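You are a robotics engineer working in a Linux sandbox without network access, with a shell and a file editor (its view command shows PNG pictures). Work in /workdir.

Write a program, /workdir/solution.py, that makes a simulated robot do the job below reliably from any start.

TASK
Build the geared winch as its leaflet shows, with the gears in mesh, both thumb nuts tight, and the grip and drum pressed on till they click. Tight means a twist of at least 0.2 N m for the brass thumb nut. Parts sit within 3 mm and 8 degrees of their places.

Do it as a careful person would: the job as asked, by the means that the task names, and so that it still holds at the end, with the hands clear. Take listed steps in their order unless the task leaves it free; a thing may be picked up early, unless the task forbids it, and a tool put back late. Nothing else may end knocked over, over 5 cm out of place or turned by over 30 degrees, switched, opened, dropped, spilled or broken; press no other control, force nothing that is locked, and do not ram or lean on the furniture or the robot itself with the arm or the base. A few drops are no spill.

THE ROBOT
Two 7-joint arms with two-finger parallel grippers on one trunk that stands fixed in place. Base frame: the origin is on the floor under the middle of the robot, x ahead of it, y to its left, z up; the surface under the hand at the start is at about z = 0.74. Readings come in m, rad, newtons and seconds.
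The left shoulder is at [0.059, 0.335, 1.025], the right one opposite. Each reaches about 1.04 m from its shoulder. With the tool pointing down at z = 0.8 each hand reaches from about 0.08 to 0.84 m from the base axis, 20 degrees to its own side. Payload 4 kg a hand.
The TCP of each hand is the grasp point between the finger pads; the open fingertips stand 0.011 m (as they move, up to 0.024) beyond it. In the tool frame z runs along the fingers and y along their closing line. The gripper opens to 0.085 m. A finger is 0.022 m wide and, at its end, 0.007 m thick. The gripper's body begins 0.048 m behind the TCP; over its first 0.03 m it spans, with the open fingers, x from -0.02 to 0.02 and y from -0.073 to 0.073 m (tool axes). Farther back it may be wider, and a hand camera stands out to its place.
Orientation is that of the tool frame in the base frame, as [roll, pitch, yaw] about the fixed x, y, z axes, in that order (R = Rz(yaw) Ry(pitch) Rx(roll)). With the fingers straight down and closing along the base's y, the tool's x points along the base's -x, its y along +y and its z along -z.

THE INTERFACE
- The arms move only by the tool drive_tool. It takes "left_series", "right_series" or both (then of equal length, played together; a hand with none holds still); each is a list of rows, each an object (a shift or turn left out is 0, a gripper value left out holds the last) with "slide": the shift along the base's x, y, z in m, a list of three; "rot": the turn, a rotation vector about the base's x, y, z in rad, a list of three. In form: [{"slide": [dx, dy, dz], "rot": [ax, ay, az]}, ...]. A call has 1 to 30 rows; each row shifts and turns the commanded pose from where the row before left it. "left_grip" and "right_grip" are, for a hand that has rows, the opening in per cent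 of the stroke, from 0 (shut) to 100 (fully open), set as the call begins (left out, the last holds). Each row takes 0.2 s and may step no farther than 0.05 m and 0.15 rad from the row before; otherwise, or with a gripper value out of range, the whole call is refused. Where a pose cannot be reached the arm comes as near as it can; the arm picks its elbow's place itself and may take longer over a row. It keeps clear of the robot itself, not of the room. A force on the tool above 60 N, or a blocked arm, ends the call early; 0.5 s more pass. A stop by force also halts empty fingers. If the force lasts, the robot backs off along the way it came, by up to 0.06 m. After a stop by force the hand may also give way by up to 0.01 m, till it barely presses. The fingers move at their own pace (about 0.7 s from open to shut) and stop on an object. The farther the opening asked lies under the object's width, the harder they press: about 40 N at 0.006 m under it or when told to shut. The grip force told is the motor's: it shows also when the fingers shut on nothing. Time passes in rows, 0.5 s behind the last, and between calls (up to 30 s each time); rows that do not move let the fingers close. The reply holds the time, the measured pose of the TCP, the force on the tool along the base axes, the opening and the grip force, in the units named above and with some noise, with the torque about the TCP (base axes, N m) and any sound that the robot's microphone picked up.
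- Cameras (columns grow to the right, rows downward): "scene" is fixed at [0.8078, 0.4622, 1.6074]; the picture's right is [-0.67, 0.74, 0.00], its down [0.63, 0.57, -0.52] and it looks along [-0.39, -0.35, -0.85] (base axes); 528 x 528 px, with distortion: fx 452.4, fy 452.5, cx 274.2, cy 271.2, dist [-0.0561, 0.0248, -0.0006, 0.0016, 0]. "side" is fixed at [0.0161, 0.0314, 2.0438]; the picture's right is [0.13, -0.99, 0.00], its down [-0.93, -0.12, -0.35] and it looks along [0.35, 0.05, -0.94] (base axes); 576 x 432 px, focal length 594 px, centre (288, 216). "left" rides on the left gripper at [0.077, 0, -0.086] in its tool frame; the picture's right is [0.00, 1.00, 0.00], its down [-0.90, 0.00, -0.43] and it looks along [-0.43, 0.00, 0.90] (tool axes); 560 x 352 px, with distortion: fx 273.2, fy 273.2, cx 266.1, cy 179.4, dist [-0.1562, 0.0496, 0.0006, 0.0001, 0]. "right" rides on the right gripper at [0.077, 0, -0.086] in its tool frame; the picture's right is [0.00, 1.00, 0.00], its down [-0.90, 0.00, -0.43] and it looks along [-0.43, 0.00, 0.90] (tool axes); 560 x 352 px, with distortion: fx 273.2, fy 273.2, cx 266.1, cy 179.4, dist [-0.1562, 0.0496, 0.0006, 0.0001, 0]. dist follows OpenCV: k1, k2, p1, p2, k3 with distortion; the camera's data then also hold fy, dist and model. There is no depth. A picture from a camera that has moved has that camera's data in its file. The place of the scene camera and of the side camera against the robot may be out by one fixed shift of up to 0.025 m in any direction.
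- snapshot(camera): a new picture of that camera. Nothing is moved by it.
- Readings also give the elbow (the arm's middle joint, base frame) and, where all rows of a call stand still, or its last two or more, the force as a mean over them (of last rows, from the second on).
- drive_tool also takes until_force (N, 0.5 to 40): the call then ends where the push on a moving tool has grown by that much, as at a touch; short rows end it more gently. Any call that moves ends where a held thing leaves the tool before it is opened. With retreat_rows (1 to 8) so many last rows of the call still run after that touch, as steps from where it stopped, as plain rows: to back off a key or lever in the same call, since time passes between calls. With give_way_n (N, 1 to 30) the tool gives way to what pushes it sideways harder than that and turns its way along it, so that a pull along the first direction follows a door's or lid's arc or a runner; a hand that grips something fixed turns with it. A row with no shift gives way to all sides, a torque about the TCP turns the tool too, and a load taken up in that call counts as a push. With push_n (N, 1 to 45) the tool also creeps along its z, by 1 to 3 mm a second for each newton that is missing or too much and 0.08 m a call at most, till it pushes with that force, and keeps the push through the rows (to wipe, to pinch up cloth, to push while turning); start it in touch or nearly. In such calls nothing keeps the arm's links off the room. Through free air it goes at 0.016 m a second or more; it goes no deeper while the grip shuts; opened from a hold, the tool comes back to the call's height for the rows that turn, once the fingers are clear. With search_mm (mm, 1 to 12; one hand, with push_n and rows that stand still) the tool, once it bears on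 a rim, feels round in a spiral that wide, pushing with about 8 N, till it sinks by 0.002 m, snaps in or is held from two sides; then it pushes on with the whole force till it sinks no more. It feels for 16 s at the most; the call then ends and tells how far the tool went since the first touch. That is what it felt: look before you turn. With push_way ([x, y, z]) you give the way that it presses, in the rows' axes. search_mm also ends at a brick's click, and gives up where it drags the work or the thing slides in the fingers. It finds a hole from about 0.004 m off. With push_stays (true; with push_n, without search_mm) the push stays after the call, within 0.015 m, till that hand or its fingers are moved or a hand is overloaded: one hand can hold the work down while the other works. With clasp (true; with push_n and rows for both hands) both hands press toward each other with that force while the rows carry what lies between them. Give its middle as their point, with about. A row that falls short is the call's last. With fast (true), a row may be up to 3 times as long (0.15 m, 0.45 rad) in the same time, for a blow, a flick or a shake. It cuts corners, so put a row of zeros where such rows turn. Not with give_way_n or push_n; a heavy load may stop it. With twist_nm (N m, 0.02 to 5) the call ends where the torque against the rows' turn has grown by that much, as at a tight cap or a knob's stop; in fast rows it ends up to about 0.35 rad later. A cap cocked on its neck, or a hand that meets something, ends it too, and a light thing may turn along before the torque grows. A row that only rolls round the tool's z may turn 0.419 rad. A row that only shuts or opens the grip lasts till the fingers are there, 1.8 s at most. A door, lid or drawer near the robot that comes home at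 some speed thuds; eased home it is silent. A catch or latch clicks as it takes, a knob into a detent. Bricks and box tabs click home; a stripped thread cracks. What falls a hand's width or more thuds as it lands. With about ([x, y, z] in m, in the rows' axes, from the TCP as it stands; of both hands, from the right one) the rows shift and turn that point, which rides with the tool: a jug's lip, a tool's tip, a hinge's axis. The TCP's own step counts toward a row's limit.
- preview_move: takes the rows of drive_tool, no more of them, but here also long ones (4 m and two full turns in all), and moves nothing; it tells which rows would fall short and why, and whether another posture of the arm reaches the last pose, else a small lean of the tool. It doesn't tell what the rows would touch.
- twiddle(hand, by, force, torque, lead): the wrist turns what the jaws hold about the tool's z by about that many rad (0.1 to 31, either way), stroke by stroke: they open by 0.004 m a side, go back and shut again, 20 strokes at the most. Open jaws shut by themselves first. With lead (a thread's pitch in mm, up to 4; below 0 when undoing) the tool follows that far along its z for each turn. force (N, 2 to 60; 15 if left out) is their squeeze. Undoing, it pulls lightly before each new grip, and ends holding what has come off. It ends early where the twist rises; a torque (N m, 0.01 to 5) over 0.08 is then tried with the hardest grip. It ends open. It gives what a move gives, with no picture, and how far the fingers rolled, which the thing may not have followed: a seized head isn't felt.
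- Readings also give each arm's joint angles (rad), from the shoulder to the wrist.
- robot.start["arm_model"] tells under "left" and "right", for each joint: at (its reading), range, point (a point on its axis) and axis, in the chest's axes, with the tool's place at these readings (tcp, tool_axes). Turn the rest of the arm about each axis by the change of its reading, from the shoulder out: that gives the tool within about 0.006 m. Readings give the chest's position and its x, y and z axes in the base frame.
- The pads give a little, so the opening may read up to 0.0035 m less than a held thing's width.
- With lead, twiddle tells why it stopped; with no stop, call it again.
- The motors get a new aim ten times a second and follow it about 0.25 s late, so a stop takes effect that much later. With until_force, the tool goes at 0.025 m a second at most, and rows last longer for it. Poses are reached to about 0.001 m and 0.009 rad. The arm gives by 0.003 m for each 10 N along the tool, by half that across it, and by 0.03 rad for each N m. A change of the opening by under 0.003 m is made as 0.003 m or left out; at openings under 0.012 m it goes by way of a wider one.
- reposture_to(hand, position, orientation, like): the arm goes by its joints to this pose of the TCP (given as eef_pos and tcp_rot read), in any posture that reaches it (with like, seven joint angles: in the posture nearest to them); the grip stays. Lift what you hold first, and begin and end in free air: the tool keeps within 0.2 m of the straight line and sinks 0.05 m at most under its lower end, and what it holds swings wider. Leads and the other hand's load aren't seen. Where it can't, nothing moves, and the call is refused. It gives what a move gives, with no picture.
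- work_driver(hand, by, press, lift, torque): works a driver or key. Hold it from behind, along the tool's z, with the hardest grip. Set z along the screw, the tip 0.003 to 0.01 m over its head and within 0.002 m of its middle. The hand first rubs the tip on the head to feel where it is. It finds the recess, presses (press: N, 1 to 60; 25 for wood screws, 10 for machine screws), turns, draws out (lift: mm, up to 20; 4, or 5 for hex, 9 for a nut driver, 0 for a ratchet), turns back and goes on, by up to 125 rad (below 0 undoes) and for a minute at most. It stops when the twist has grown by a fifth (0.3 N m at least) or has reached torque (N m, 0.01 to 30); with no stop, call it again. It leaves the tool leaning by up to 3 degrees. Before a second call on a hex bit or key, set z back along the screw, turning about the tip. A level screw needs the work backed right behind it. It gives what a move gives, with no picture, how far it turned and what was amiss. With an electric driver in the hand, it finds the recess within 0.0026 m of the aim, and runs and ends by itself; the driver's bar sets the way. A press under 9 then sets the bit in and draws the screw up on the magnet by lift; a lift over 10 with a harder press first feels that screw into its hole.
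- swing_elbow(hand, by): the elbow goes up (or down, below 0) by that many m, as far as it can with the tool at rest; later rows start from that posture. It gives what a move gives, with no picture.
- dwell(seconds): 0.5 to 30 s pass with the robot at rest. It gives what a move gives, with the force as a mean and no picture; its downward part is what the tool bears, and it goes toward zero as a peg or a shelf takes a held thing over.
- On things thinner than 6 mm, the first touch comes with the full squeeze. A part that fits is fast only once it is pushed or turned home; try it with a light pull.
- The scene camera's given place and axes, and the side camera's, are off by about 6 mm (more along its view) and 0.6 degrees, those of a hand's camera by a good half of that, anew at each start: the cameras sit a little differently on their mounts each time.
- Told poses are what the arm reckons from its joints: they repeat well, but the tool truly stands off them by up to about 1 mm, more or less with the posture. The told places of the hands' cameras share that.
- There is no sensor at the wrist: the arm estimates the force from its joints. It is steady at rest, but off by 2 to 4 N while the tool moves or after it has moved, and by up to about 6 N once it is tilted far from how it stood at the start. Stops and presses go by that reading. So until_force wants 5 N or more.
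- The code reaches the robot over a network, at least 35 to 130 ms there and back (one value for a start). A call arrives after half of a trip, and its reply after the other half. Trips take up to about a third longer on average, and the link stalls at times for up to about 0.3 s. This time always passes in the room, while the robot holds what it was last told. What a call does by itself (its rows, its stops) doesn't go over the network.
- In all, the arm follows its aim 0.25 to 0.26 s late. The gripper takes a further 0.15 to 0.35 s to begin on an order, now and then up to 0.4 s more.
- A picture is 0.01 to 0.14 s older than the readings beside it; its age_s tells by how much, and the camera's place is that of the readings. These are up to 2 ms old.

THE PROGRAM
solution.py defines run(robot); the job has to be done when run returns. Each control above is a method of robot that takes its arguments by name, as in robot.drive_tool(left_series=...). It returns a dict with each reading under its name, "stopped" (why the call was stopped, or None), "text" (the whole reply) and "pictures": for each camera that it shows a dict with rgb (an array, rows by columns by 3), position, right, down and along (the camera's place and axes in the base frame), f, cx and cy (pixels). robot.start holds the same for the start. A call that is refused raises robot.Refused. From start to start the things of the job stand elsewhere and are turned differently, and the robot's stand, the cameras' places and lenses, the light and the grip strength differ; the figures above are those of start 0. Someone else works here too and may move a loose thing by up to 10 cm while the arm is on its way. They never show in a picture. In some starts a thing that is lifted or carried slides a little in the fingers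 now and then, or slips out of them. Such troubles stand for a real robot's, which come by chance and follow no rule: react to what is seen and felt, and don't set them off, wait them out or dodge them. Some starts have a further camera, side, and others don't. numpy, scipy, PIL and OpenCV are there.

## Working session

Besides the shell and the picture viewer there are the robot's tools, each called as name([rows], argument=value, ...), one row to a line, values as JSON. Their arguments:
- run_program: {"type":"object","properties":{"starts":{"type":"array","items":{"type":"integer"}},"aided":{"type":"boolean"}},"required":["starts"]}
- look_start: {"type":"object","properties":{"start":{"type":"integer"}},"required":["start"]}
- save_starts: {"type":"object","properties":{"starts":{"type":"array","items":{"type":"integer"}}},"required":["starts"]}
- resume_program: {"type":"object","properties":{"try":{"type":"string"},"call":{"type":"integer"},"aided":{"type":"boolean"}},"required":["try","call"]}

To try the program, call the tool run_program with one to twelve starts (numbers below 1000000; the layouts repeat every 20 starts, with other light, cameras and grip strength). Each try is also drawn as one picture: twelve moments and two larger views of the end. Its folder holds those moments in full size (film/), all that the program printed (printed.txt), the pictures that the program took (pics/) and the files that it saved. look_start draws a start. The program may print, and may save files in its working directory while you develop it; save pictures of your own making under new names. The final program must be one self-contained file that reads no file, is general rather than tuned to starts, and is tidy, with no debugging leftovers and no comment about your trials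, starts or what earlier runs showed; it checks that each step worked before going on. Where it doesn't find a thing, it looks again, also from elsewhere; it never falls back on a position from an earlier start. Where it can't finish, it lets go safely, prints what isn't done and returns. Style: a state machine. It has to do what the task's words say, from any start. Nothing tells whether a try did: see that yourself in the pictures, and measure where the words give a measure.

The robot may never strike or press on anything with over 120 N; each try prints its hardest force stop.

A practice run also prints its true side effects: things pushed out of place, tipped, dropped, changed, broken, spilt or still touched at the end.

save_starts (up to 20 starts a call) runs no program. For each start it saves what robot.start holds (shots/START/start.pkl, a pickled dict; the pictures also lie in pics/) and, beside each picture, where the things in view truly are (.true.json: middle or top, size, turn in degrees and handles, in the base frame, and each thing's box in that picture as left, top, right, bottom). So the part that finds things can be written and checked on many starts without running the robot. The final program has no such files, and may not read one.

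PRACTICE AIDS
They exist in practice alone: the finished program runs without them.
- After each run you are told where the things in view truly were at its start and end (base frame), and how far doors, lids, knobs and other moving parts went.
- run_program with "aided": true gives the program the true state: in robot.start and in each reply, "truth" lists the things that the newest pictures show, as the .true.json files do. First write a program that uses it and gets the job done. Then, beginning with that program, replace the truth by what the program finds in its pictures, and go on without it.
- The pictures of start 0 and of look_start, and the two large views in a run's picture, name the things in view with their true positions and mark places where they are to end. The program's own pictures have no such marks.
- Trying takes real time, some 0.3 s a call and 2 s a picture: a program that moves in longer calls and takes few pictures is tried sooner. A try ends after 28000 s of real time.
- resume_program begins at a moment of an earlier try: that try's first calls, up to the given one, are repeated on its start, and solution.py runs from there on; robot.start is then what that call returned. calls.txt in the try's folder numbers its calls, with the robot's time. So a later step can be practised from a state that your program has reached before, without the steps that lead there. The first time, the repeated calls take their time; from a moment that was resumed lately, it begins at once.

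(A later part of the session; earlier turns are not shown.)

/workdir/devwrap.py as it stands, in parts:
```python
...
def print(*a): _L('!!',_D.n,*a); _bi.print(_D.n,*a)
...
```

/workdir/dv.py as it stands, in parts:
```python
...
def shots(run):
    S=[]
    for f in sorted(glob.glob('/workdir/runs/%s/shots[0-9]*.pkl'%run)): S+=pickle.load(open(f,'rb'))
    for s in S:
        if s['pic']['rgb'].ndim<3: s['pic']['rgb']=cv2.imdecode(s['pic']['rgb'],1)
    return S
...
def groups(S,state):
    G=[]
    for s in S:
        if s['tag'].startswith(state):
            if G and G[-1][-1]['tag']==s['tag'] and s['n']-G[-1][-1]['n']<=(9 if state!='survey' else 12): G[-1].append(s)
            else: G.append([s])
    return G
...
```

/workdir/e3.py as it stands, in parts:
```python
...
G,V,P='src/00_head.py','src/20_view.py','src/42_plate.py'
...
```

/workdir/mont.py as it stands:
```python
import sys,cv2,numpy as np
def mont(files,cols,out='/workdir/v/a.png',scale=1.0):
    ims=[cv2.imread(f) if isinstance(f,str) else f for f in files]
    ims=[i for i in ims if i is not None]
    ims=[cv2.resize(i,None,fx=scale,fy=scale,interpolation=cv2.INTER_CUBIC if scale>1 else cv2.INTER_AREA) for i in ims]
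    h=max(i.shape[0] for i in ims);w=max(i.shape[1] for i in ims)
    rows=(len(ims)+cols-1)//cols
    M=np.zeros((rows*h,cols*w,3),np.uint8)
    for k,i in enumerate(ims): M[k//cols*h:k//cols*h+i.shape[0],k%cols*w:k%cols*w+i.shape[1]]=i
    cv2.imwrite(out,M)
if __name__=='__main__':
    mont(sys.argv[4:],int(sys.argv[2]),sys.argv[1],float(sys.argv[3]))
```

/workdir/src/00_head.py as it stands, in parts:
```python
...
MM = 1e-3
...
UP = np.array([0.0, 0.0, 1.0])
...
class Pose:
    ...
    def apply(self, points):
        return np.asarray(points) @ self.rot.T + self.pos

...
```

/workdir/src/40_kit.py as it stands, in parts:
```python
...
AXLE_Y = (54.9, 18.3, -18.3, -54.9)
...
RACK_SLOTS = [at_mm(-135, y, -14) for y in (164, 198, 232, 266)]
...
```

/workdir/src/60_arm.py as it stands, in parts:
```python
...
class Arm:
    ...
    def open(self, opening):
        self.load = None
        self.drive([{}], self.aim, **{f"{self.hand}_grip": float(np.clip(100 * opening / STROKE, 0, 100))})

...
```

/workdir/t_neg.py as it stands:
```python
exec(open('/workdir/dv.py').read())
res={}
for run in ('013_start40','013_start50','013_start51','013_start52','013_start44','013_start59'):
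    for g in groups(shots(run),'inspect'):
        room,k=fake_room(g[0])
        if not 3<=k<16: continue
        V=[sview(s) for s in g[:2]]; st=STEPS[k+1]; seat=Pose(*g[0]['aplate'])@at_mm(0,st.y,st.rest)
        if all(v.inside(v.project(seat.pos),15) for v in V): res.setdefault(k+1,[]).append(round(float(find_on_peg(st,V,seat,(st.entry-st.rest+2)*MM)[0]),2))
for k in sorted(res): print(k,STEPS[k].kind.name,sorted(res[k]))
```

run_program(starts=[60,61,62,63,64,65,66,67,68,69,70,71], aided=true)

```text
start 60: the program ran to its end; ended at 1666 s after 730 calls; force stops 0; side effects: none; picture: runs/016_start60/film.png
truly, at the start (base frame, m): steel axle middle [0.41, 0.381, 0.768], turned -90.0 degrees; steel axle middle [0.41, 0.347, 0.768], turned -90.0 degrees; steel axle middle [0.41, 0.313, 0.768], turned -90.0 degrees; steel axle middle [0.41, 0.279, 0.768], turned -90.0 degrees; short spacer middle [0.439, 0.475, 0.753], turned 92.0 degrees; tall spacer middle [0.529, 0.305, 0.758], turned -94.0 degrees; red drive pinion middle [0.635, 0.001, 0.774], turned 75.0 degrees; green double gear middle [0.571, -0.133, 0.757], turned 103.0 degrees; blue double gear middle [0.428, -0.079, 0.757], turned -61.0 degrees; yellow output gear middle [0.501, -0.24, 0.765], turned -114.0 degrees; bridge pillar middle [0.723, 0.387, 0.754], turned 171.0 degrees; bridge pillar middle [0.648, 0.068, 0.763], turned 56.0 degrees; winch bridge middle [0.415, 0.115, 0.761], turned -90.0 degrees; brass thumb nut middle [0.372, 0.175, 0.755], turned 160.0 degrees; brass thumb nut middle [0.593, 0.287, 0.755], turned -178.0 degrees; red drive grip middle [0.409, -0.21, 0.757], turned 78.0 degrees
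truly, at the end (base frame, m): steel axle middle [0.545, 0.061, 0.771], turned -103.0 degrees; steel axle middle [0.545, 0.097, 0.771], turned -15.0 degrees; steel axle middle [0.545, 0.133, 0.771], turned -86.0 degrees; steel axle middle [0.545, 0.17, 0.771], turned -89.0 degrees; short spacer middle [0.439, 0.475, 0.753], turned 92.0 degrees; tall spacer middle [0.529, 0.305, 0.758], turned -94.0 degrees; red drive pinion middle [0.635, 0.001, 0.774], turned 75.0 degrees; green double gear middle [0.571, -0.133, 0.757], turned 103.0 degrees; blue double gear middle [0.428, -0.079, 0.757], turned -61.0 degrees; yellow output gear middle [0.501, -0.24, 0.765], turned -114.0 degrees; bridge pillar middle [0.723, 0.387, 0.754], turned 171.0 degrees; bridge pillar middle [0.648, 0.068, 0.763], turned 56.0 degrees; winch bridge middle [0.415, 0.115, 0.761], turned -90.0 degrees; brass thumb nut middle [0.372, 0.175, 0.755], turned 160.0 degrees; brass thumb nut middle [0.593, 0.287, 0.755], turned -178.0 degrees; red drive grip middle [0.409, -0.21, 0.757], turned 78.0 degrees
100 CARRY: the axle has left the fingers
186 CARRY: the axle has left the fingers
264 CARRY: the axle has left the fingers
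313 PICK: there is no way to take the axle
558 CARRY: the axle has left the fingers
605 LOCATE: the axle is not where it was
659 PICK: the fingers did not get the axle
730 Not done: short spacer, tall spacer, red pinion, green double gear, blue double gear, yellow output gear, pillar, pillar, bridge, thumb nut, thumb nut, red grip, drum

start 61: the program ran to its end; ended at 2421 s after 1117 calls; force stops 0; side effects: none; picture: runs/016_start61/film.png
truly, at the start (base frame, m): steel axle middle [0.36, 0.281, 0.768], turned -90.0 degrees; steel axle middle [0.36, 0.247, 0.768], turned -90.0 degrees; steel axle middle [0.36, 0.213, 0.768], turned -90.0 degrees; steel axle middle [0.36, 0.179, 0.768], turned -90.0 degrees; short spacer middle [0.429, 0.373, 0.753], turned 165.0 degrees; tall spacer middle [0.282, 0.331, 0.749], turned 83.0 degrees; red drive pinion middle [0.562, -0.331, 0.774], turned 18.0 degrees; green double gear middle [0.565, -0.148, 0.757], turned -23.0 degrees; blue double gear middle [0.365, -0.15, 0.757], turned 62.0 degrees; yellow output gear middle [0.283, -0.258, 0.762], turned 6.0 degrees; bridge pillar middle [0.524, 0.254, 0.763], turned 41.0 degrees; bridge pillar middle [0.585, 0.237, 0.763], turned 132.0 degrees; winch bridge middle [0.365, 0.015, 0.761], turned -90.0 degrees; brass thumb nut middle [0.302, 0.087, 0.755], turned 122.0 degrees; brass thumb nut middle [0.62, 0.32, 0.746], turned 131.0 degrees; red drive grip middle [0.458, -0.331, 0.757], turned -57.0 degrees
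truly, at the end (base frame, m): steel axle middle [0.36, 0.281, 0.768], turned -90.0 degrees; steel axle middle [0.473, 0.022, 0.782], turned -91.0 degrees; steel axle middle [0.495, 0.033, 0.771], turned -92.0 degrees; steel axle middle [0.495, 0.07, 0.771], turned 49.0 degrees; short spacer middle [0.429, 0.373, 0.753], turned 165.0 degrees; tall spacer middle [0.282, 0.331, 0.749], turned 83.0 degrees; red drive pinion middle [0.562, -0.331, 0.774], turned 18.0 degrees; green double gear middle [0.565, -0.148, 0.757], turned -23.0 degrees; blue double gear middle [0.365, -0.15, 0.757], turned 62.0 degrees; yellow output gear middle [0.283, -0.258, 0.762], turned 6.0 degrees; bridge pillar middle [0.524, 0.254, 0.763], turned 41.0 degrees; bridge pillar middle [0.585, 0.237, 0.763], turned 132.0 degrees; winch bridge middle [0.365, 0.015, 0.761], turned -90.0 degrees; brass thumb nut middle [0.302, 0.087, 0.755], turned 122.0 degrees; brass thumb nut middle [0.62, 0.32, 0.746], turned 131.0 degrees; red drive grip middle [0.458, -0.331, 0.757], turned -57.0 degrees
102 CARRY: the axle has left the fingers
193 CARRY: the axle has left the fingers
280 CARRY: the axle has left the fingers
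328 LOCATE: the axle is not where it was
384 PICK: the fingers did not get the axle
441 PICK: the fingers did not get the axle
488 PICK: there is no way to take the axle
536 LOCATE: the axle is not where it was
593 PICK: the fingers did not get the axle
641 LOCATE: the axle is not where it was
694 PICK: the fingers did not get the axle
751 PICK: the fingers did not get the axle
809 PICK: the fingers did not get the axle
857 LOCATE: the axle is not where it was
910 PICK: the fingers did not get the axle
958 LOCATE: the axle is not where it was
1014 PICK: the fingers did not get the axle
1054 LOCATE: the axle is not where it was
1114 PICK: the right arm has no free way
1117 Not done: axle, axle, short spacer, tall spacer, red pinion, green double gear, blue double gear, yellow output gear, pillar, pillar, bridge, thumb nut, thumb nut, red grip, drum

start 62: the program ran to its end; ended at 2204 s after 950 calls; force stops 0; side effects: none; picture: runs/016_start62/film.png
truly, at the start (base frame, m): steel axle middle [0.51, 0.231, 0.768], turned -90.0 degrees; steel axle middle [0.51, 0.197, 0.768], turned -90.0 degrees; steel axle middle [0.51, 0.163, 0.768], turned -90.0 degrees; steel axle middle [0.51, 0.129, 0.768], turned -90.0 degrees; short spacer middle [0.431, 0.207, 0.744], turned -162.0 degrees; tall spacer middle [0.466, 0.032, 0.758], turned -11.0 degrees; red drive pinion middle [0.751, -0.216, 0.774], turned 41.0 degrees; green double gear middle [0.745, -0.331, 0.757], turned 2.0 degrees; blue double gear middle [0.542, -0.22, 0.757], turned -116.0 degrees; yellow output gear middle [0.43, -0.131, 0.762], turned 168.0 degrees; bridge pillar middle [0.721, 0.235, 0.763], turned -179.0 degrees; bridge pillar middle [0.723, 0.32, 0.763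], turned -144.0 degrees; winch bridge middle [0.515, -0.035, 0.761], turned -90.0 degrees; brass thumb nut middle [0.613, 0.145, 0.755], turned -171.0 degrees; brass thumb nut middle [0.68, 0.151, 0.755], turned -22.0 degrees; red drive grip middle [0.488, -0.358, 0.757], turned 1.0 degrees
truly, at the end (base frame, m): steel axle middle [0.614, -0.029, 0.767], turned -175.0 degrees; steel axle middle [0.645, -0.017, 0.771], turned 90.0 degrees; steel axle middle [0.645, 0.02, 0.771], turned 90.0 degrees; steel axle middle [0.645, -0.053, 0.771], turned 174.0 degrees; short spacer middle [0.431, 0.207, 0.744], turned -162.0 degrees; tall spacer middle [0.466, 0.032, 0.758], turned -11.0 degrees; red drive pinion middle [0.751, -0.216, 0.774], turned 41.0 degrees; green double gear middle [0.745, -0.331, 0.757], turned 2.0 degrees; blue double gear middle [0.542, -0.22, 0.757], turned -116.0 degrees; yellow output gear middle [0.43, -0.131, 0.762], turned 168.0 degrees; bridge pillar middle [0.721, 0.235, 0.763], turned -179.0 degrees; bridge pillar middle [0.723, 0.32, 0.763], turned -144.0 degrees; winch bridge middle [0.515, -0.035, 0.761], turned -90.0 degrees; brass thumb nut middle [0.613, 0.145, 0.755], turned -171.0 degrees; brass thumb nut middle [0.68, 0.151, 0.755], turned -22.0 degrees; red drive grip middle [0.488, -0.358, 0.757], turned 1.0 degrees
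98 CARRY: the axle has left the fingers
205 CARRY: the axle has left the fingers
293 CARRY: the axle has left the fingers
385 CARRY: the axle has left the fingers
439 PICK: the fingers did not get the axle
493 PICK: the fingers did not get the axle
540 LOCATE: the axle is not where it was
586 LOCATE: the axle is not where it was
641 PICK: the fingers did not get the axle
697 PICK: the fingers did not get the axle
751 PICK: the fingers did not get the axle
790 LOCATE: the axle is not where it was
835 PICK: there is no way to take the axle
851 PICK: there is no way to take the axle
867 PICK: there is no way to take the axle
883 PICK: there is no way to take the axle
899 PICK: there is no way to take the axle
915 PICK: there is no way to take the axle
931 PICK: there is no way to take the axle
947 LOCATE: the axle is not where it was
950 Not done: axle, short spacer, tall spacer, red pinion, green double gear, blue double gear, yellow output gear, pillar, pillar, bridge, thumb nut, thumb nut, red grip, drum

start 63: the program ran to its end; ended at 871 s after 426 calls; force stops 0; side effects: none; picture: runs/016_start63/film.png
truly, at the start (base frame, m): steel axle middle [0.31, 0.281, 0.768], turned -90.0 degrees; steel axle middle [0.31, 0.247, 0.768], turned -90.0 degrees; steel axle middle [0.31, 0.213, 0.768], turned -90.0 degrees; steel axle middle [0.31, 0.179, 0.768], turned -90.0 degrees; short spacer middle [0.233, 0.066, 0.744], turned -127.0 degrees; tall spacer middle [0.429, 0.168, 0.758], turned -159.0 degrees; red drive pinion middle [0.548, -0.317, 0.774], turned 161.0 degrees; green double gear middle [0.543, -0.253, 0.757], turned -105.0 degrees; blue double gear middle [0.408, -0.328, 0.757], turned -65.0 degrees; yellow output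 gear middle [0.463, -0.224, 0.765], turned 146.0 degrees; bridge pillar middle [0.535, 0.407, 0.754], turned 35.0 degrees; bridge pillar middle [0.52, 0.135, 0.763], turned 92.0 degrees; winch bridge middle [0.315, 0.015, 0.761], turned -90.0 degrees; brass thumb nut middle [0.282, 0.351, 0.755], turned 57.0 degrees; brass thumb nut middle [0.541, 0.074, 0.755], turned -112.0 degrees; red drive grip middle [0.248, -0.171, 0.757], turned -175.0 degrees
truly, at the end (base frame, m): steel axle middle [0.31, 0.281, 0.768], turned -90.0 degrees; steel axle middle [0.31, 0.247, 0.768], turned -90.0 degrees; steel axle middle [0.372, 0.034, 0.753], turned -90.0 degrees; steel axle middle [0.444, 0.082, 0.782], turned -90.0 degrees; short spacer middle [0.233, 0.066, 0.744], turned -127.0 degrees; tall spacer middle [0.429, 0.168, 0.758], turned -159.0 degrees; red drive pinion middle [0.548, -0.317, 0.774], turned 161.0 degrees; green double gear middle [0.543, -0.253, 0.757], turned -105.0 degrees; blue double gear middle [0.408, -0.328, 0.757], turned -65.0 degrees; yellow output gear middle [0.463, -0.224, 0.765], turned 146.0 degrees; bridge pillar middle [0.535, 0.407, 0.754], turned 35.0 degrees; bridge pillar middle [0.52, 0.135, 0.763], turned 92.0 degrees; winch bridge middle [0.315, 0.015, 0.761], turned -90.0 degrees; brass thumb nut middle [0.282, 0.351, 0.755], turned 57.0 degrees; brass thumb nut middle [0.541, 0.074, 0.755], turned -112.0 degrees; red drive grip middle [0.248, -0.171, 0.757], turned -175.0 degrees
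104 CARRY: the axle has left the fingers
150 CARRY: the axle has left the fingers
193 LOCATE: the axle is not where it was
248 PICK: the fingers did not get the axle
308 PICK: the fingers did not get the axle
373 CARRY: the right arm has no free way
377 PUT_BY: the right arm has no free way
381 PUT_BY: the right arm has no free way
385 PUT_BY: the right arm has no free way
389 PUT_BY: the right arm has no free way
393 PUT_BY: the right arm has no free way
397 PUT_BY: the right arm has no free way
401 PUT_BY: the right arm has no free way
405 PUT_BY: the right arm has no free way
409 PUT_BY: the right arm has no free way
413 PUT_BY: the right arm has no free way
417 PUT_BY: the right arm has no free way
421 PUT_BY: the right arm has no free way
426 Not done: axle, axle, axle, short spacer, tall spacer, red pinion, green double gear, blue double gear, yellow output gear, pillar, pillar, bridge, thumb nut, thumb nut, red grip, drum

start 64: the program ran to its end; ended at 1865 s after 836 calls; force stops 0; side effects: none; picture: runs/016_start64/film.png
truly, at the start (base frame, m): steel axle middle [0.51, 0.331, 0.768], turned -90.0 degrees; steel axle middle [0.51, 0.297, 0.768], turned -90.0 degrees; steel axle middle [0.51, 0.263, 0.768], turned -90.0 degrees; steel axle middle [0.51, 0.229, 0.768], turned -90.0 degrees; short spacer middle [0.423, 0.388, 0.744], turned 37.0 degrees; tall spacer middle [0.568, 0.212, 0.758], turned 173.0 degrees; red drive pinion middle [0.73, -0.059, 0.774], turned -16.0 degrees; green double gear middle [0.764, -0.203, 0.755], turned -53.0 degrees; blue double gear middle [0.594, -0.243, 0.757], turned -114.0 degrees; yellow output gear middle [0.489, -0.26, 0.765], turned 152.0 degrees; bridge pillar middle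 [0.774, 0.054, 0.749], turned 89.0 degrees; bridge pillar middle [0.754, 0.161, 0.763], turned 18.0 degrees; winch bridge middle [0.515, 0.065, 0.761], turned -90.0 degrees; brass thumb nut middle [0.575, 0.456, 0.748], turned 74.0 degrees; brass thumb nut middle [0.787, 0.362, 0.746], turned -35.0 degrees; red drive grip middle [0.466, -0.052, 0.757], turned 0.0 degrees
truly, at the end (base frame, m): steel axle middle [0.645, 0.011, 0.771], turned 162.0 degrees; steel axle middle [0.645, 0.047, 0.771], turned -91.0 degrees; steel axle middle [0.645, 0.084, 0.771], turned 88.0 degrees; steel axle middle [0.644, 0.12, 0.771], turned 113.0 degrees; short spacer middle [0.423, 0.388, 0.744], turned 37.0 degrees; tall spacer middle [0.568, 0.212, 0.758], turned 173.0 degrees; red drive pinion middle [0.73, -0.059, 0.774], turned -16.0 degrees; green double gear middle [0.764, -0.203, 0.755], turned -53.0 degrees; blue double gear middle [0.594, -0.243, 0.757], turned -114.0 degrees; yellow output gear middle [0.489, -0.26, 0.765], turned 152.0 degrees; bridge pillar middle [0.774, 0.054, 0.749], turned 89.0 degrees; bridge pillar middle [0.754, 0.161, 0.763], turned 18.0 degrees; winch bridge middle [0.515, 0.065, 0.761], turned -90.0 degrees; brass thumb nut middle [0.575, 0.457, 0.748], turned 74.0 degrees; brass thumb nut middle [0.787, 0.362, 0.746], turned -35.0 degrees; red drive grip middle [0.466, -0.052, 0.757], turned 0.0 degrees
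98 CARRY: the axle has left the fingers
147 PICK: there is no way to take the axle
224 CARRY: the axle has left the fingers
311 CARRY: the axle has left the fingers
367 PICK: the fingers did not get the axle
414 LOCATE: the axle is not where it was
491 CARRY: the axle has left the fingers
547 PICK: the fingers did not get the axle
595 PICK: there is no way to take the axle
650 PICK: the fingers did not get the axle
699 LOCATE: the axle is not where it was
836 Not done: short spacer, tall spacer, red pinion, green double gear, blue double gear, yellow output gear, pillar, pillar, bridge, thumb nut, thumb nut, red grip, drum

start 65: the program ran to its end; ended at 2612 s after 1193 calls; force stops 0; side effects: none; picture: runs/016_start65/film.png
truly, at the start (base frame, m): steel axle middle [0.41, 0.331, 0.768], turned -90.0 degrees; steel axle middle [0.41, 0.297, 0.768], turned -90.0 degrees; steel axle middle [0.41, 0.263, 0.768], turned -90.0 degrees; steel axle middle [0.41, 0.229, 0.768], turned -90.0 degrees; short spacer middle [0.379, 0.368, 0.753], turned -154.0 degrees; tall spacer middle [0.472, 0.416, 0.758], turned -179.0 degrees; red drive pinion middle [0.651, 0.0, 0.774], turned -180.0 degrees; green double gear middle [0.646, -0.263, 0.757], turned -38.0 degrees; blue double gear middle [0.375, -0.209, 0.757], turned -160.0 degrees; yellow output gear middle [0.475, -0.108, 0.765], turned 87.0 degrees; bridge pillar middle [0.666, 0.409, 0.754], turned 13.0 degrees; bridge pillar middle [0.647, 0.279, 0.763], turned -47.0 degrees; winch bridge middle [0.415, 0.065, 0.761], turned -90.0 degrees; brass thumb nut middle [0.471, 0.114, 0.755], turned 178.0 degrees; brass thumb nut middle [0.654, 0.096, 0.755], turned 108.0 degrees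; red drive grip middle [0.513, -0.206, 0.757], turned -85.0 degrees
truly, at the end (base frame, m): steel axle middle [0.545, 0.047, 0.771], turned -89.0 degrees; steel axle middle [0.545, 0.084, 0.771], turned 90.0 degrees; steel axle middle [0.727, -0.1, 0.744], turned -176.0 degrees; steel axle middle [0.545, 0.12, 0.771], turned -171.0 degrees; short spacer middle [0.379, 0.368, 0.753], turned -154.0 degrees; tall spacer middle [0.472, 0.416, 0.758], turned -179.0 degrees; red drive pinion middle [0.651, 0.0, 0.774], turned -180.0 degrees; green double gear middle [0.646, -0.263, 0.757], turned -38.0 degrees; blue double gear middle [0.375, -0.209, 0.757], turned -160.0 degrees; yellow output gear middle [0.475, -0.108, 0.765], turned 87.0 degrees; bridge pillar middle [0.666, 0.409, 0.754], turned 13.0 degrees; bridge pillar middle [0.647, 0.279, 0.763], turned -47.0 degrees; winch bridge middle [0.415, 0.065, 0.761], turned -90.0 degrees; brass thumb nut middle [0.471, 0.114, 0.755], turned 178.0 degrees; brass thumb nut middle [0.654, 0.096, 0.755], turned 108.0 degrees; red drive grip middle [0.513, -0.206, 0.757], turned -85.0 degrees
100 CARRY: the axle has left the fingers
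220 CARRY: the axle has left the fingers
300 CARRY: the axle has left the fingers
372 LOCATE: the axle is not where it was
420 LOCATE: the axle is not where it was
476 PICK: the fingers did not get the axle
532 PICK: the fingers did not get the axle
588 PICK: the fingers did not get the axle
629 LOCATE: the axle is not where it was
684 PICK: the fingers did not get the axle
731 LOCATE: the axle is not where it was
777 LOCATE: the axle is not where it was
825 LOCATE: the axle is not where it was
881 PICK: the fingers did not get the axle
928 LOCATE: the axle is not where it was
981 PICK: the fingers did not get the axle
1037 PICK: the fingers did not get the axle
1087 LOCATE: the axle is not where it was
1143 CARRY: the axle has left the fingers
1191 PICK: there is no way to take the axle
1193 Not done: axle, short spacer, tall spacer, red pinion, green double gear, blue double gear, yellow output gear, pillar, pillar, bridge, thumb nut, thumb nut, red grip, drum

start 66: the program ran to its end; ended at 1526 s after 500 calls; force stops 0; side effects: none; picture: runs/016_start66/film.png
truly, at the start (base frame, m): steel axle middle [0.46, 0.331, 0.768], turned -90.0 degrees; steel axle middle [0.46, 0.297, 0.768], turned -90.0 degrees; steel axle middle [0.46, 0.263, 0.768], turned -90.0 degrees; steel axle middle [0.46, 0.229, 0.768], turned -90.0 degrees; short spacer middle [0.592, 0.297, 0.753], turned 51.0 degrees; tall spacer middle [0.426, 0.055, 0.758], turned -41.0 degrees; red drive pinion middle [0.644, -0.258, 0.774], turned 57.0 degrees; green double gear middle [0.679, -0.132, 0.757], turned 87.0 degrees; blue double gear middle [0.585, -0.137, 0.757], turned -36.0 degrees; yellow output gear middle [0.487, -0.27, 0.765], turned -46.0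 degrees; bridge pillar middle [0.644, 0.456, 0.754], turned 36.0 degrees; bridge pillar middle [0.665, 0.283, 0.763], turned -70.0 degrees; winch bridge middle [0.465, 0.065, 0.761], turned -90.0 degrees; brass thumb nut middle [0.594, 0.363, 0.755], turned 77.0 degrees; brass thumb nut middle [0.7, 0.205, 0.755], turned 77.0 degrees; red drive grip middle [0.389, -0.161, 0.755], turned 60.0 degrees
truly, at the end (base frame, m): steel axle middle [0.46, 0.331, 0.768], turned -90.0 degrees; steel axle middle [0.46, 0.297, 0.768], turned -90.0 degrees; steel axle middle [0.582, 0.196, 0.768], turned -91.0 degrees; steel axle middle [0.595, 0.121, 0.771], turned -76.0 degrees; short spacer middle [0.592, 0.297, 0.753], turned 51.0 degrees; tall spacer middle [0.426, 0.055, 0.758], turned -41.0 degrees; red drive pinion middle [0.644, -0.258, 0.774], turned 57.0 degrees; green double gear middle [0.679, -0.132, 0.757], turned 87.0 degrees; blue double gear middle [0.585, -0.137, 0.757], turned -36.0 degrees; yellow output gear middle [0.487, -0.27, 0.765], turned -46.0 degrees; bridge pillar middle [0.644, 0.456, 0.754], turned 36.0 degrees; bridge pillar middle [0.665, 0.283, 0.763], turned -70.0 degrees; winch bridge middle [0.465, 0.065, 0.761], turned -90.0 degrees; brass thumb nut middle [0.594, 0.363, 0.755], turned 77.0 degrees; brass thumb nut middle [0.7, 0.205, 0.755], turned 77.0 degrees; red drive grip middle [0.389, -0.161, 0.755], turned 60.0 degrees
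99 CARRY: the axle has left the fingers
185 CARRY: the axle has left the fingers
239 PICK: the fingers did not get the axle
292 PICK: the fingers did not get the axle
346 PICK: the fingers did not get the axle
393 PICK: there is no way to take the axle
409 PICK: there is no way to take the axle
417 PICK: there is no way to take the axle
425 PICK: there is no way to take the axle
433 PICK: there is no way to take the axle
441 PICK: there is no way to take the axle
449 PICK: there is no way to take the axle
457 PICK: there is no way to take the axle
465 PICK: there is no way to take the axle
473 PICK: there is no way to take the axle
481 PICK: there is no way to take the axle
489 PICK: there is no way to take the axle
497 PICK: there is no way to take the axle
500 Not done: axle, axle, axle, short spacer, tall spacer, red pinion, green double gear, blue double gear, yellow output gear, pillar, pillar, bridge, thumb nut, thumb nut, red grip, drum

start 67: the program ran to its end; ended at 1345 s after 274 calls; force stops 0; side effects: none; picture: runs/016_start67/film.png
truly, at the start (base frame, m): steel axle middle [0.36, 0.231, 0.768], turned -90.0 degrees; steel axle middle [0.36, 0.197, 0.768], turned -90.0 degrees; steel axle middle [0.36, 0.163, 0.768], turned -90.0 degrees; steel axle middle [0.36, 0.129, 0.768], turned -90.0 degrees; short spacer middle [0.405, 0.134, 0.753], turned 29.0 degrees; tall spacer middle [0.407, 0.361, 0.748], turned -180.0 degrees; red drive pinion middle [0.518, -0.338, 0.774], turned 122.0 degrees; green double gear middle [0.59, -0.299, 0.757], turned -56.0 degrees; blue double gear middle [0.377, -0.215, 0.757], turned 81.0 degrees; yellow output gear middle [0.288, -0.27, 0.764], turned 158.0 degrees; bridge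 pillar middle [0.588, 0.325, 0.763], turned -165.0 degrees; bridge pillar middle [0.6, 0.275, 0.763], turned -80.0 degrees; winch bridge middle [0.365, -0.035, 0.761], turned -90.0 degrees; brass thumb nut middle [0.478, 0.111, 0.755], turned -109.0 degrees; brass thumb nut middle [0.595, 0.204, 0.755], turned -174.0 degrees; red drive grip middle [0.303, -0.09, 0.757], turned -102.0 degrees
truly, at the end (base frame, m): steel axle middle [0.36, 0.231, 0.768], turned -90.0 degrees; steel axle middle [0.36, 0.197, 0.768], turned -90.0 degrees; steel axle middle [0.36, 0.163, 0.768], turned -90.0 degrees; steel axle middle [0.504, 0.085, 0.768], turned -88.0 degrees; short spacer middle [0.405, 0.134, 0.753], turned 29.0 degrees; tall spacer middle [0.407, 0.361, 0.748], turned -180.0 degrees; red drive pinion middle [0.518, -0.338, 0.774], turned 122.0 degrees; green double gear middle [0.59, -0.299, 0.757], turned -56.0 degrees; blue double gear middle [0.377, -0.215, 0.757], turned 81.0 degrees; yellow output gear middle [0.288, -0.27, 0.764], turned 158.0 degrees; bridge pillar middle [0.588, 0.325, 0.763], turned -165.0 degrees; bridge pillar middle [0.6, 0.275, 0.763], turned -80.0 degrees; winch bridge middle [0.365, -0.035, 0.761], turned -90.0 degrees; brass thumb nut middle [0.478, 0.111, 0.755], turned -109.0 degrees; brass thumb nut middle [0.595, 0.204, 0.755], turned -174.0 degrees; red drive grip middle [0.303, -0.09, 0.757], turned -102.0 degrees
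101 CARRY: the axle has left the fingers
151 PICK: there is no way to take the axle
159 PICK: there is no way to take the axle
167 PICK: there is no way to take the axle
175 PICK: there is no way to take the axle
183 PICK: there is no way to take the axle
191 PICK: there is no way to take the axle
199 PICK: there is no way to take the axle
207 PICK: there is no way to take the axle
215 PICK: there is no way to take the axle
223 PICK: there is no way to take the axle
231 PICK: there is no way to take the axle
239 PICK: there is no way to take the axle
247 PICK: there is no way to take the axle
255 PICK: there is no way to take the axle
263 PICK: there is no way to take the axle
271 PICK: there is no way to take the axle
274 Not done: axle, axle, axle, axle, short spacer, tall spacer, red pinion, green double gear, blue double gear, yellow output gear, pillar, pillar, bridge, thumb nut, thumb nut, red grip, drum

start 68: the program ran to its end; ended at 819 s after 412 calls; force stops 0; side effects: none; picture: runs/016_start68/film.png
truly, at the start (base frame, m): steel axle middle [0.46, 0.281, 0.768], turned -90.0 degrees; steel axle middle [0.46, 0.247, 0.768], turned -90.0 degrees; steel axle middle [0.46, 0.213, 0.768], turned -90.0 degrees; steel axle middle [0.46, 0.179, 0.768], turned -90.0 degrees; short spacer middle [0.412, 0.251, 0.753], turned -54.0 degrees; tall spacer middle [0.387, 0.064, 0.749], turned -96.0 degrees; red drive pinion middle [0.689, -0.091, 0.774], turned 144.0 degrees; green double gear middle [0.708, -0.302, 0.757], turned -51.0 degrees; blue double gear middle [0.379, -0.136, 0.754], turned 118.0 degrees; yellow output gear middle [0.571, -0.264, 0.765], turned -95.0 degrees; bridge pillar middle [0.704, 0.084, 0.763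], turned 77.0 degrees; bridge pillar middle [0.676, 0.183, 0.763], turned 14.0 degrees; winch bridge middle [0.465, 0.015, 0.761], turned -90.0 degrees; brass thumb nut middle [0.576, 0.217, 0.755], turned -63.0 degrees; brass thumb nut middle [0.682, 0.408, 0.746], turned 6.0 degrees; red drive grip middle [0.498, -0.265, 0.757], turned -19.0 degrees
truly, at the end (base frame, m): steel axle middle [0.594, -0.04, 0.771], turned -92.0 degrees; steel axle middle [0.595, -0.003, 0.771], turned -88.0 degrees; steel axle middle [0.595, 0.033, 0.771], turned -99.0 degrees; steel axle middle [0.594, 0.07, 0.771], turned -12.0 degrees; short spacer middle [0.411, 0.251, 0.753], turned -54.0 degrees; tall spacer middle [0.387, 0.064, 0.749], turned -96.0 degrees; red drive pinion middle [0.689, -0.091, 0.774], turned 144.0 degrees; green double gear middle [0.708, -0.302, 0.757], turned -51.0 degrees; blue double gear middle [0.379, -0.136, 0.754], turned 118.0 degrees; yellow output gear middle [0.571, -0.264, 0.765], turned -95.0 degrees; bridge pillar middle [0.703, 0.084, 0.763], turned 77.0 degrees; bridge pillar middle [0.675, 0.183, 0.763], turned 14.0 degrees; winch bridge middle [0.464, 0.015, 0.761], turned -90.0 degrees; brass thumb nut middle [0.575, 0.217, 0.755], turned -63.0 degrees; brass thumb nut middle [0.682, 0.408, 0.746], turned 6.0 degrees; red drive grip middle [0.498, -0.265, 0.757], turned -19.0 degrees
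99 CARRY: the axle has left the fingers
191 CARRY: the axle has left the fingers
268 CARRY: the axle has left the fingers
347 CARRY: the axle has left the fingers
412 Not done: short spacer, tall spacer, red pinion, green double gear, blue double gear, yellow output gear, pillar, pillar, bridge, thumb nut, thumb nut, red grip, drum

start 69: the program ran to its end; ended at 1484 s after 495 calls; force stops 0; side effects: none; picture: runs/016_start69/film.png
truly, at the start (base frame, m): steel axle middle [0.36, 0.181, 0.768], turned -90.0 degrees; steel axle middle [0.36, 0.147, 0.768], turned -90.0 degrees; steel axle middle [0.36, 0.113, 0.768], turned -90.0 degrees; steel axle middle [0.36, 0.079, 0.768], turned -90.0 degrees; short spacer middle [0.305, 0.236, 0.753], turned 33.0 degrees; tall spacer middle [0.503, 0.254, 0.758], turned 11.0 degrees; red drive pinion middle [0.573, -0.123, 0.774], turned 36.0 degrees; green double gear middle [0.518, -0.37, 0.757], turned -48.0 degrees; blue double gear middle [0.333, -0.38, 0.757], turned -35.0 degrees; yellow output gear middle [0.288, -0.118, 0.764], turned 32.0 degrees; bridge pillar middle [0.574, 0.093, 0.763], turned -131.0 degrees; bridge pillar middle [0.527, 0.312, 0.749], turned 1.0 degrees; winch bridge middle [0.365, -0.085, 0.761], turned -90.0 degrees; brass thumb nut middle [0.285, 0.162, 0.749], turned -24.0 degrees; brass thumb nut middle [0.525, 0.138, 0.755], turned -121.0 degrees; red drive grip middle [0.417, 0.009, 0.757], turned -107.0 degrees
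truly, at the end (base frame, m): steel axle middle [0.36, 0.181, 0.768], turned -90.0 degrees; steel axle middle [0.36, 0.147, 0.768], turned -90.0 degrees; steel axle middle [0.36, 0.113, 0.768], turned -90.0 degrees; steel axle middle [0.469, -0.018, 0.782], turned -89.0 degrees; short spacer middle [0.305, 0.236, 0.753], turned 33.0 degrees; tall spacer middle [0.503, 0.254, 0.758], turned 11.0 degrees; red drive pinion middle [0.573, -0.123, 0.774], turned 36.0 degrees; green double gear middle [0.518, -0.37, 0.757], turned -48.0 degrees; blue double gear middle [0.333, -0.38, 0.757], turned -35.0 degrees; yellow output gear middle [0.288, -0.118, 0.764], turned 32.0 degrees; bridge pillar middle [0.574, 0.093, 0.763], turned -131.0 degrees; bridge pillar middle [0.527, 0.312, 0.749], turned 1.0 degrees; winch bridge middle [0.365, -0.085, 0.761], turned -90.0 degrees; brass thumb nut middle [0.285, 0.162, 0.749], turned -24.0 degrees; brass thumb nut middle [0.525, 0.138, 0.755], turned -121.0 degrees; red drive grip middle [0.417, 0.009, 0.757], turned -107.0 degrees
102 CARRY: the axle has left the fingers
110 PICK: the fingers did not get the axle
165 PICK: the fingers did not get the axle
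214 PICK: there is no way to take the axle
230 LOCATE: the axle is not where it was
278 LOCATE: the axle is not where it was
325 LOCATE: the axle is not where it was
380 PICK: the fingers did not get the axle
428 PICK: there is no way to take the axle
436 PICK: there is no way to take the axle
444 PICK: there is no way to take the axle
452 PICK: there is no way to take the axle
460 PICK: there is no way to take the axle
468 PICK: there is no way to take the axle
476 PICK: there is no way to take the axle
484 PICK: there is no way to take the axle
492 PICK: there is no way to take the axle
495 Not done: axle, axle, axle, axle, short spacer, tall spacer, red pinion, green double gear, blue double gear, yellow output gear, pillar, pillar, bridge, thumb nut, thumb nut, red grip, drum

start 70: the program ran to its end; ended at 2643 s after 1206 calls; force stops 0; side effects: none; picture: runs/016_start70/film.png
truly, at the start (base frame, m): steel axle middle [0.41, 0.181, 0.768], turned -90.0 degrees; steel axle middle [0.41, 0.147, 0.768], turned -90.0 degrees; steel axle middle [0.41, 0.113, 0.768], turned -90.0 degrees; steel axle middle [0.41, 0.079, 0.768], turned -90.0 degrees; short spacer middle [0.367, 0.022, 0.753], turned -21.0 degrees; tall spacer middle [0.539, 0.261, 0.758], turned 67.0 degrees; red drive pinion middle [0.633, -0.164, 0.774], turned -60.0 degrees; green double gear middle [0.592, -0.439, 0.757], turned 163.0 degrees; blue double gear middle [0.377, -0.279, 0.757], turned -109.0 degrees; yellow output gear middle [0.472, -0.299, 0.765], turned -46.0 degrees; bridge pillar middle [0.674, 0.18, 0.749], turned 82.0 degrees; bridge pillar middle [0.619, 0.309, 0.754], turned -47.0 degrees; winch bridge middle [0.415, -0.085, 0.761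], turned -90.0 degrees; brass thumb nut middle [0.472, 0.263, 0.755], turned 167.0 degrees; brass thumb nut middle [0.652, 0.257, 0.755], turned 28.0 degrees; red drive grip middle [0.527, -0.418, 0.757], turned -110.0 degrees
truly, at the end (base frame, m): steel axle middle [0.593, -0.179, 0.762], turned -115.0 degrees; steel axle middle [0.545, -0.029, 0.771], turned 168.0 degrees; short spacer middle [0.367, 0.022, 0.753], turned -21.0 degrees; tall spacer middle [0.539, 0.261, 0.758], turned 67.0 degrees; red drive pinion middle [0.633, -0.164, 0.774], turned -60.0 degrees; green double gear middle [0.592, -0.439, 0.757], turned 163.0 degrees; blue double gear middle [0.377, -0.279, 0.757], turned -109.0 degrees; yellow output gear middle [0.472, -0.299, 0.765], turned -46.0 degrees; bridge pillar middle [0.674, 0.18, 0.749], turned 82.0 degrees; bridge pillar middle [0.619, 0.309, 0.754], turned -47.0 degrees; winch bridge middle [0.415, -0.085, 0.761], turned -90.0 degrees; brass thumb nut middle [0.472, 0.263, 0.755], turned 167.0 degrees; brass thumb nut middle [0.652, 0.257, 0.755], turned 28.0 degrees; red drive grip middle [0.527, -0.418, 0.757], turned -110.0 degrees; yellow winding drum middle [0.399, -0.406, 0.76], turned 104.0 degrees; winch parts board middle [0.5, -0.085, 0.751], turned -90.0 degrees
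100 CARRY: the axle has left the fingers
187 CARRY: the axle has left the fingers
275 CARRY: the axle has left the fingers
331 PICK: the fingers did not get the axle
388 PICK: the fingers did not get the axle
444 PICK: the fingers did not get the axle
524 LOCATE: the axle is not where it was
578 CARRY: the axle has left the fingers
625 PICK: there is no way to take the axle
641 PICK: there is no way to take the axle
657 PICK: there is no way to take the axle
673 LOCATE: the axle is not where it was
729 PICK: the fingers did not get the axle
768 LOCATE: the axle is not where it was
821 PICK: the fingers did not get the axle
877 PICK: the fingers did not get the axle
934 PICK: the fingers did not get the axle
973 LOCATE: the axle is not where it was
1019 LOCATE: the axle is not where it was
1074 PICK: the fingers did not get the axle
1131 PICK: the fingers did not get the axle
1180 PICK: there is no way to take the axle
1203 PICK: the fingers did not get the axle
1206 Not done: axle, short spacer, tall spacer, red pinion, green double gear, blue double gear, yellow output gear, pillar, pillar, bridge, thumb nut, thumb nut, red grip, drum

start 71: the program ran to its end; ended at 953 s after 471 calls; force stops 0; side effects: none; picture: runs/016_start71/film.png
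truly, at the start (base frame, m): steel axle middle [0.31, 0.181, 0.768], turned -90.0 degrees; steel axle middle [0.31, 0.147, 0.768], turned -90.0 degrees; steel axle middle [0.31, 0.113, 0.768], turned -90.0 degrees; steel axle middle [0.31, 0.079, 0.768], turned -90.0 degrees; short spacer middle [0.411, 0.219, 0.753], turned -158.0 degrees; tall spacer middle [0.343, 0.101, 0.758], turned -14.0 degrees; red drive pinion middle [0.516, -0.223, 0.774], turned 94.0 degrees; green double gear middle [0.61, -0.368, 0.748], turned -10.0 degrees; blue double gear middle [0.381, -0.266, 0.757], turned 25.0 degrees; yellow output gear middle [0.226, -0.08, 0.761], turned -47.0 degrees; bridge pillar middle [0.5, 0.136, 0.763], turned -153.0 degrees; bridge pillar middle [0.532, 0.065, 0.763], turned -151.0 degrees; winch bridge middle [0.315, -0.085, 0.761], turned -90.0 degrees; brass thumb nut middle [0.397, 0.308, 0.752], turned -179.0 degrees; brass thumb nut middle [0.516, 0.192, 0.755], turned 149.0 degrees; red drive grip middle [0.454, -0.32, 0.757], turned 121.0 degrees
truly, at the end (base frame, m): steel axle middle [0.445, -0.14, 0.771], turned -92.0 degrees; steel axle middle [0.445, -0.067, 0.771], turned -135.0 degrees; steel axle middle [0.445, -0.103, 0.771], turned -141.0 degrees; steel axle middle [0.445, -0.03, 0.771], turned 90.0 degrees; short spacer middle [0.411, 0.219, 0.753], turned -158.0 degrees; tall spacer middle [0.343, 0.101, 0.758], turned -14.0 degrees; red drive pinion middle [0.516, -0.223, 0.774], turned 94.0 degrees; green double gear middle [0.61, -0.368, 0.748], turned -10.0 degrees; blue double gear middle [0.381, -0.266, 0.757], turned 25.0 degrees; yellow output gear middle [0.226, -0.08, 0.761], turned -47.0 degrees; bridge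 pillar middle [0.5, 0.136, 0.763], turned -153.0 degrees; bridge pillar middle [0.532, 0.065, 0.763], turned -151.0 degrees; winch bridge middle [0.315, -0.085, 0.761], turned -90.0 degrees; brass thumb nut middle [0.397, 0.308, 0.752], turned -179.0 degrees; brass thumb nut middle [0.516, 0.192, 0.755], turned 149.0 degrees; red drive grip middle [0.454, -0.32, 0.757], turned 121.0 degrees
102 CARRY: the axle has left the fingers
190 CARRY: the axle has left the fingers
248 PICK: the fingers did not get the axle
338 CARRY: the axle has left the fingers
398 CARRY: the axle has left the fingers
471 Not done: short spacer, tall spacer, red pinion, green double gear, blue double gear, yellow output gear, pillar, pillar, bridge, thumb nut, thumb nut, red grip, drum
```

```bash
cd /workdir
grep -h -A3 "no free way" runs/016_start63/log.txt | head -3 | cut -c1-200; grep -n -B12 -m1 "no free way" runs/016_start63/log.txt | cut -c1-210; grep -n -B6 -m1 "no free way" runs/016_start61/log.txt | cut -c1-210; grep -c REFUSED runs/016*/log.txt | tr '\n' ' '
```

```text
!! 373 CARRY: the right arm has no free way
373 RECOVER 1 axle t747 real998
374 PUT_BY 1 axle t748 real999
63-    find_leaflet 0.5s [619.2  -7.6 740. ] -3
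64-    likeliest 0.0s 13 of 13; 0.51 [286. 349. 767.] err [-24.1  68.5  -0.6] tilt 0; 0.44 [370.  67. 753.] err [ 1.7  0.9 -0. ] tilt 90; 0.44 [370.  66. 753.] err [ 1.8  0.5 -0. ] tilt 90; 0.40 [302. 341. 767.
65-340 LOCATE 1 axle t660 real882
66-    pinpoint 0.9s axle 0.61 [367.7  63.9 753. ] tilt 90 hd -2.5 err [-0.3 -2.1 -0. ] tilt 90
67-    identify 0.9s axle 2 views 0.61 [367.7  63.9 753. ] tilt 90 hd -2.5 err [-0.3 -2.1 -0. ] tilt 90
68-    pinpoint 1.8s axle 0.46 [367.   64.8 753. ] tilt 90 hd 1.3 err [-1.  -1.2 -0. ] tilt 90
69-    identify 1.8s axle 4 views 0.46 [367.   64.8 753. ] tilt 90 hd 1.3 err [-1.  -1.2 -0. ] tilt 90
70-    plan 3.4s right lean 60 tip [ 2.1 -2.1 11. ] open 20 cost 5.87 tooltilt 30
71-   361 drive r t729 [381.4  50.3 776.9] F [ 0.3 -1.   1.7] w8.0 right=0 
72-   364 reposture_to REFUSED it found no way there; nothing moved [400.6   6.  956. ] [ 1.3  0.4 -0.   2.4 -1.2 -0.9  0.4] [ 0.6  0.7 -0.   1.6 -0.6  1.1 -1. ]
73-   368 reposture_to REFUSED it found no way there; nothing moved [400.6   6.  956. ] [ 1.3  0.4 -0.   2.4 -1.2 -0.9  0.4] [ 0.9  0.5 -0.   1.4  0.   1.3 -0.9]
74-   372 reposture_to REFUSED it found no way there; nothing moved [422.   27.1 906. ] [ 1.2  0.6 -0.   2.3 -1.1 -0.9  0.2] [ 0.8  0.5 -0.   1.4  0.   1.3 -0.8]
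75:!! 373 CARRY: the right arm has no free way
244-    identify 1.4s axle 4 views 0.49 [346.3  86.5 764.6] tilt 88 hd -0.5 err [-126.7   64.5  -17.4] tilt 0
245-    plan 4.1s left None
246-    plan 3.5s right lean 60 tip [-2.1 -2.1 27. ] open 20 cost 9.59 tooltilt 51
247-   1105 reposture_to REFUSED it found no way there; nothing moved [242.4 101.7 898. ] [ 1.6  0.9 -0.   1.3  0.6  1.6 -0.5] [-0.4 -0.1 -0.2  2.1 -0.   1.1 -0.4]
248-   1109 reposture_to REFUSED it found no way there; nothing moved [265.8 157.  848. ] [ 1.5  1.1 -0.   1.1  0.7  1.6 -0.4] [ 1.6  0.7 -0.   1.4  0.7  1.7 -0.4]
249-   1113 reposture_to REFUSED it found no way there; nothing moved [265.8 157.  848. ] [ 1.5  1.1 -0.   1.1  0.7  1.6 -0.4] [ 1.6  0.7 -0.   1.4  0.6  1.7 -0.4]
250:!! 1114 PICK: the right arm has no free way
runs/016_start60/log.txt:0 runs/016_start61/log.txt:3 runs/016_start62/log.txt:0 runs/016_start63/log.txt:3 runs/016_start64/log.txt:0 runs/016_start65/log.txt:0 runs/016_start66/log.txt:0 runs/016_start67/log.txt:0 runs/016_start68/log.txt:0 runs/016_start69/log.txt:0 runs/016_start70/log.txt:0 runs/016_start71/log.txt:1 
```

```bash
cd /workdir && cat > t_ax.py <<'EOF'
# gather axle data from run 016: surveys (with reference) and close looks, with the true loose axles
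exec(open('/workdir/dv.py').read())
import os
out=[]
for p in sorted(glob.glob('/workdir/runs/016_*')):
    run=os.path.basename(p); S=shots(run); G=groups(S,'survey'); P=Pose(*G[0][0]['plate'])
    def loose(g):
        T={tuple(t['centre']):t for s in g for t in s['truth'] if t['name']=='steel axle'}
        fixed=[(P@s).pos for s in RACK_SLOTS]+[P.apply([0,y*MM,0]) for y in AXLE_Y]
        return [t for c,t in T.items() if not(t['tilt'] in(0,180) and c[2]<.775 and min(np.linalg.norm((f-c)[:2]) for f in fixed)<.003)]
    seen=set()
    for g in G[1:]:
        L=loose(g); key=(tuple(tuple(t['centre']) for t in L),np.allclose(sorted(s['pos'][1] for s in g),sorted(s['pos'][1] for s in G[0]),atol=.003) if len(g)==8 else False)
        if key not in seen and key[1]: out.append(('survey',run,g,G[0],L))
        seen.add(key)
    for g in groups(S,'locate'):
        aim=Pose(g[0]['pos'],Rotation.from_euler('xyz',g[0]['rot']).as_matrix()).apply(UP*.09)
        L=[t for t in loose(g) if np.linalg.norm((t['centre']-aim)[:2])<.03]
        if min(np.linalg.norm(((P@s).pos-aim)[:2]) for s in RACK_SLOTS)<.004 and not L: continue
        key=(len(g),tuple(tuple(t['centre']) for t in L),tuple((aim[:2]*50).round()))
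        if key not in seen: out.append(('close',run,g,aim,L))
        seen.add(key)
for o in out:
    for s in o[2]+(o[3] if o[0]=='survey' else []):
        if s['pic']['rgb'].ndim==3: s['pic']['rgb']=cv2.imencode('.png',s['pic']['rgb'])[1]
pickle.dump(out,open('/workdir/ax.pkl','wb'))
print(Counter((o[0],len(o[4])) for o in out)); print(Counter((t['tilt'],round(t['centre'][2],3)) for o in out if o[0]=='survey' for t in o[4]))
EOF
python t_ax.py; grep -h likeliest runs/016_start6[0-9]/log.txt | awk 'NR%9==2' | cut -c15-260 | head -8
```

```text
Counter({('close', 1): 48, ('close', 0): 45, ('survey', 1): 32, ('survey', 2): 3})
Counter({(0, 0.768): 13, (0, 0.782): 7, (90, 0.753): 7, (90, 0.767): 6, (65, 0.76): 2, (0, 0.784): 1, (90, 0.744): 1, (57, 0.762): 1})
0.0s 13 of 13; 0.61 [486. 141. 768.] err [0.9 0.2 0. ] tilt 0; 0.30 [588. 221. 767.] err [103.5  79.5  -1. ] tilt 0; 0.26 [501. 219. 763.] err [16.3 78.1 -5. ] tilt 0
0.0s 12 of 13; 0.55 [473.  23. 782.] err [-0.4  1.   0. ] tilt 0; 0.50 [473.  23. 782.] err [-0.4  0.6  0. ] tilt 0; 0.32 [495. 117. 782.] err [ 0.1 47.1 11. ] tilt 0; 0.27 [502.  21. 776.] err [  6.8 -12.3   5. ] tilt 0
0.0s 12 of 13; 0.61 [376. 196. 766.] err [ 15.6 -85.5  -2. ] tilt 0; 0.58 [376. 215. 762.] err [ 15.6 -66.3  -6.1] tilt 0; 0.53 [376. 242. 766.] err [ 15.9 -38.7  -2. ] tilt 0; 0.44 [580. 238. 768.] err [ 84.9 168.2  -3. ] tilt 0; 0.43 [520. 253.
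0.0s 12 of 13; 0.61 [553. 179. 768.] err [-0.5  0.9  0. ] tilt 0; 0.58 [563. 162. 753.] err [  9.9 -16.3 -15. ] tilt 0; 0.45 [651.  10. 767.] err [  6.  -11.3  -4. ] tilt 0; 0.43 [519. 138. 766.] err [-34.5 -40.3  -2. ] tilt 0; 0.42 [518. 136. 76
0.0s 13 of 13; 0.38 [685. 133. 767.] err [ 39.9 113.4  -3.6] tilt 0; 0.37 [728. 305. 753.] err [ 82.7 285.4 -18. ] tilt 0; 0.35 [507.  62. 769.] err [-107.    91.5    2. ] tilt 90; 0.28 [523. 224. 753.] err [-122.5  203.7  -18. ] tilt 0; 0.28 [51
0.0s 11 of 12; 
0.0s 12 of 13; 0.46 [673. 159. 767.] err [-3.5 -2.7 -0. ] tilt 90; 0.45 [652.  33. 767.] err [  8.1 -13.1  -4. ] tilt 0; 0.45 [653.  70. 767.] err [  7.5 -13.3  -4. ] tilt 0; 0.45 [523. 283. 780.] err [-152.7  120.5   13.4] tilt 90; 0.43 [651. 10
0.0s 13 of 13; 0.31 [425. 197. 753.] err [ 8.2 -6.  -7. ] tilt 65; 0.29 [418. 325. 766.] err [  1.4 122.    6. ] tilt 65; 0.29 [418. 325. 766.] err [  1.1 122.4   6. ] tilt 65; 0.27 [419. 262. 766.] err [ 1.6 58.8  6. ] tilt 65; 0.27 [550.  73. 7
```

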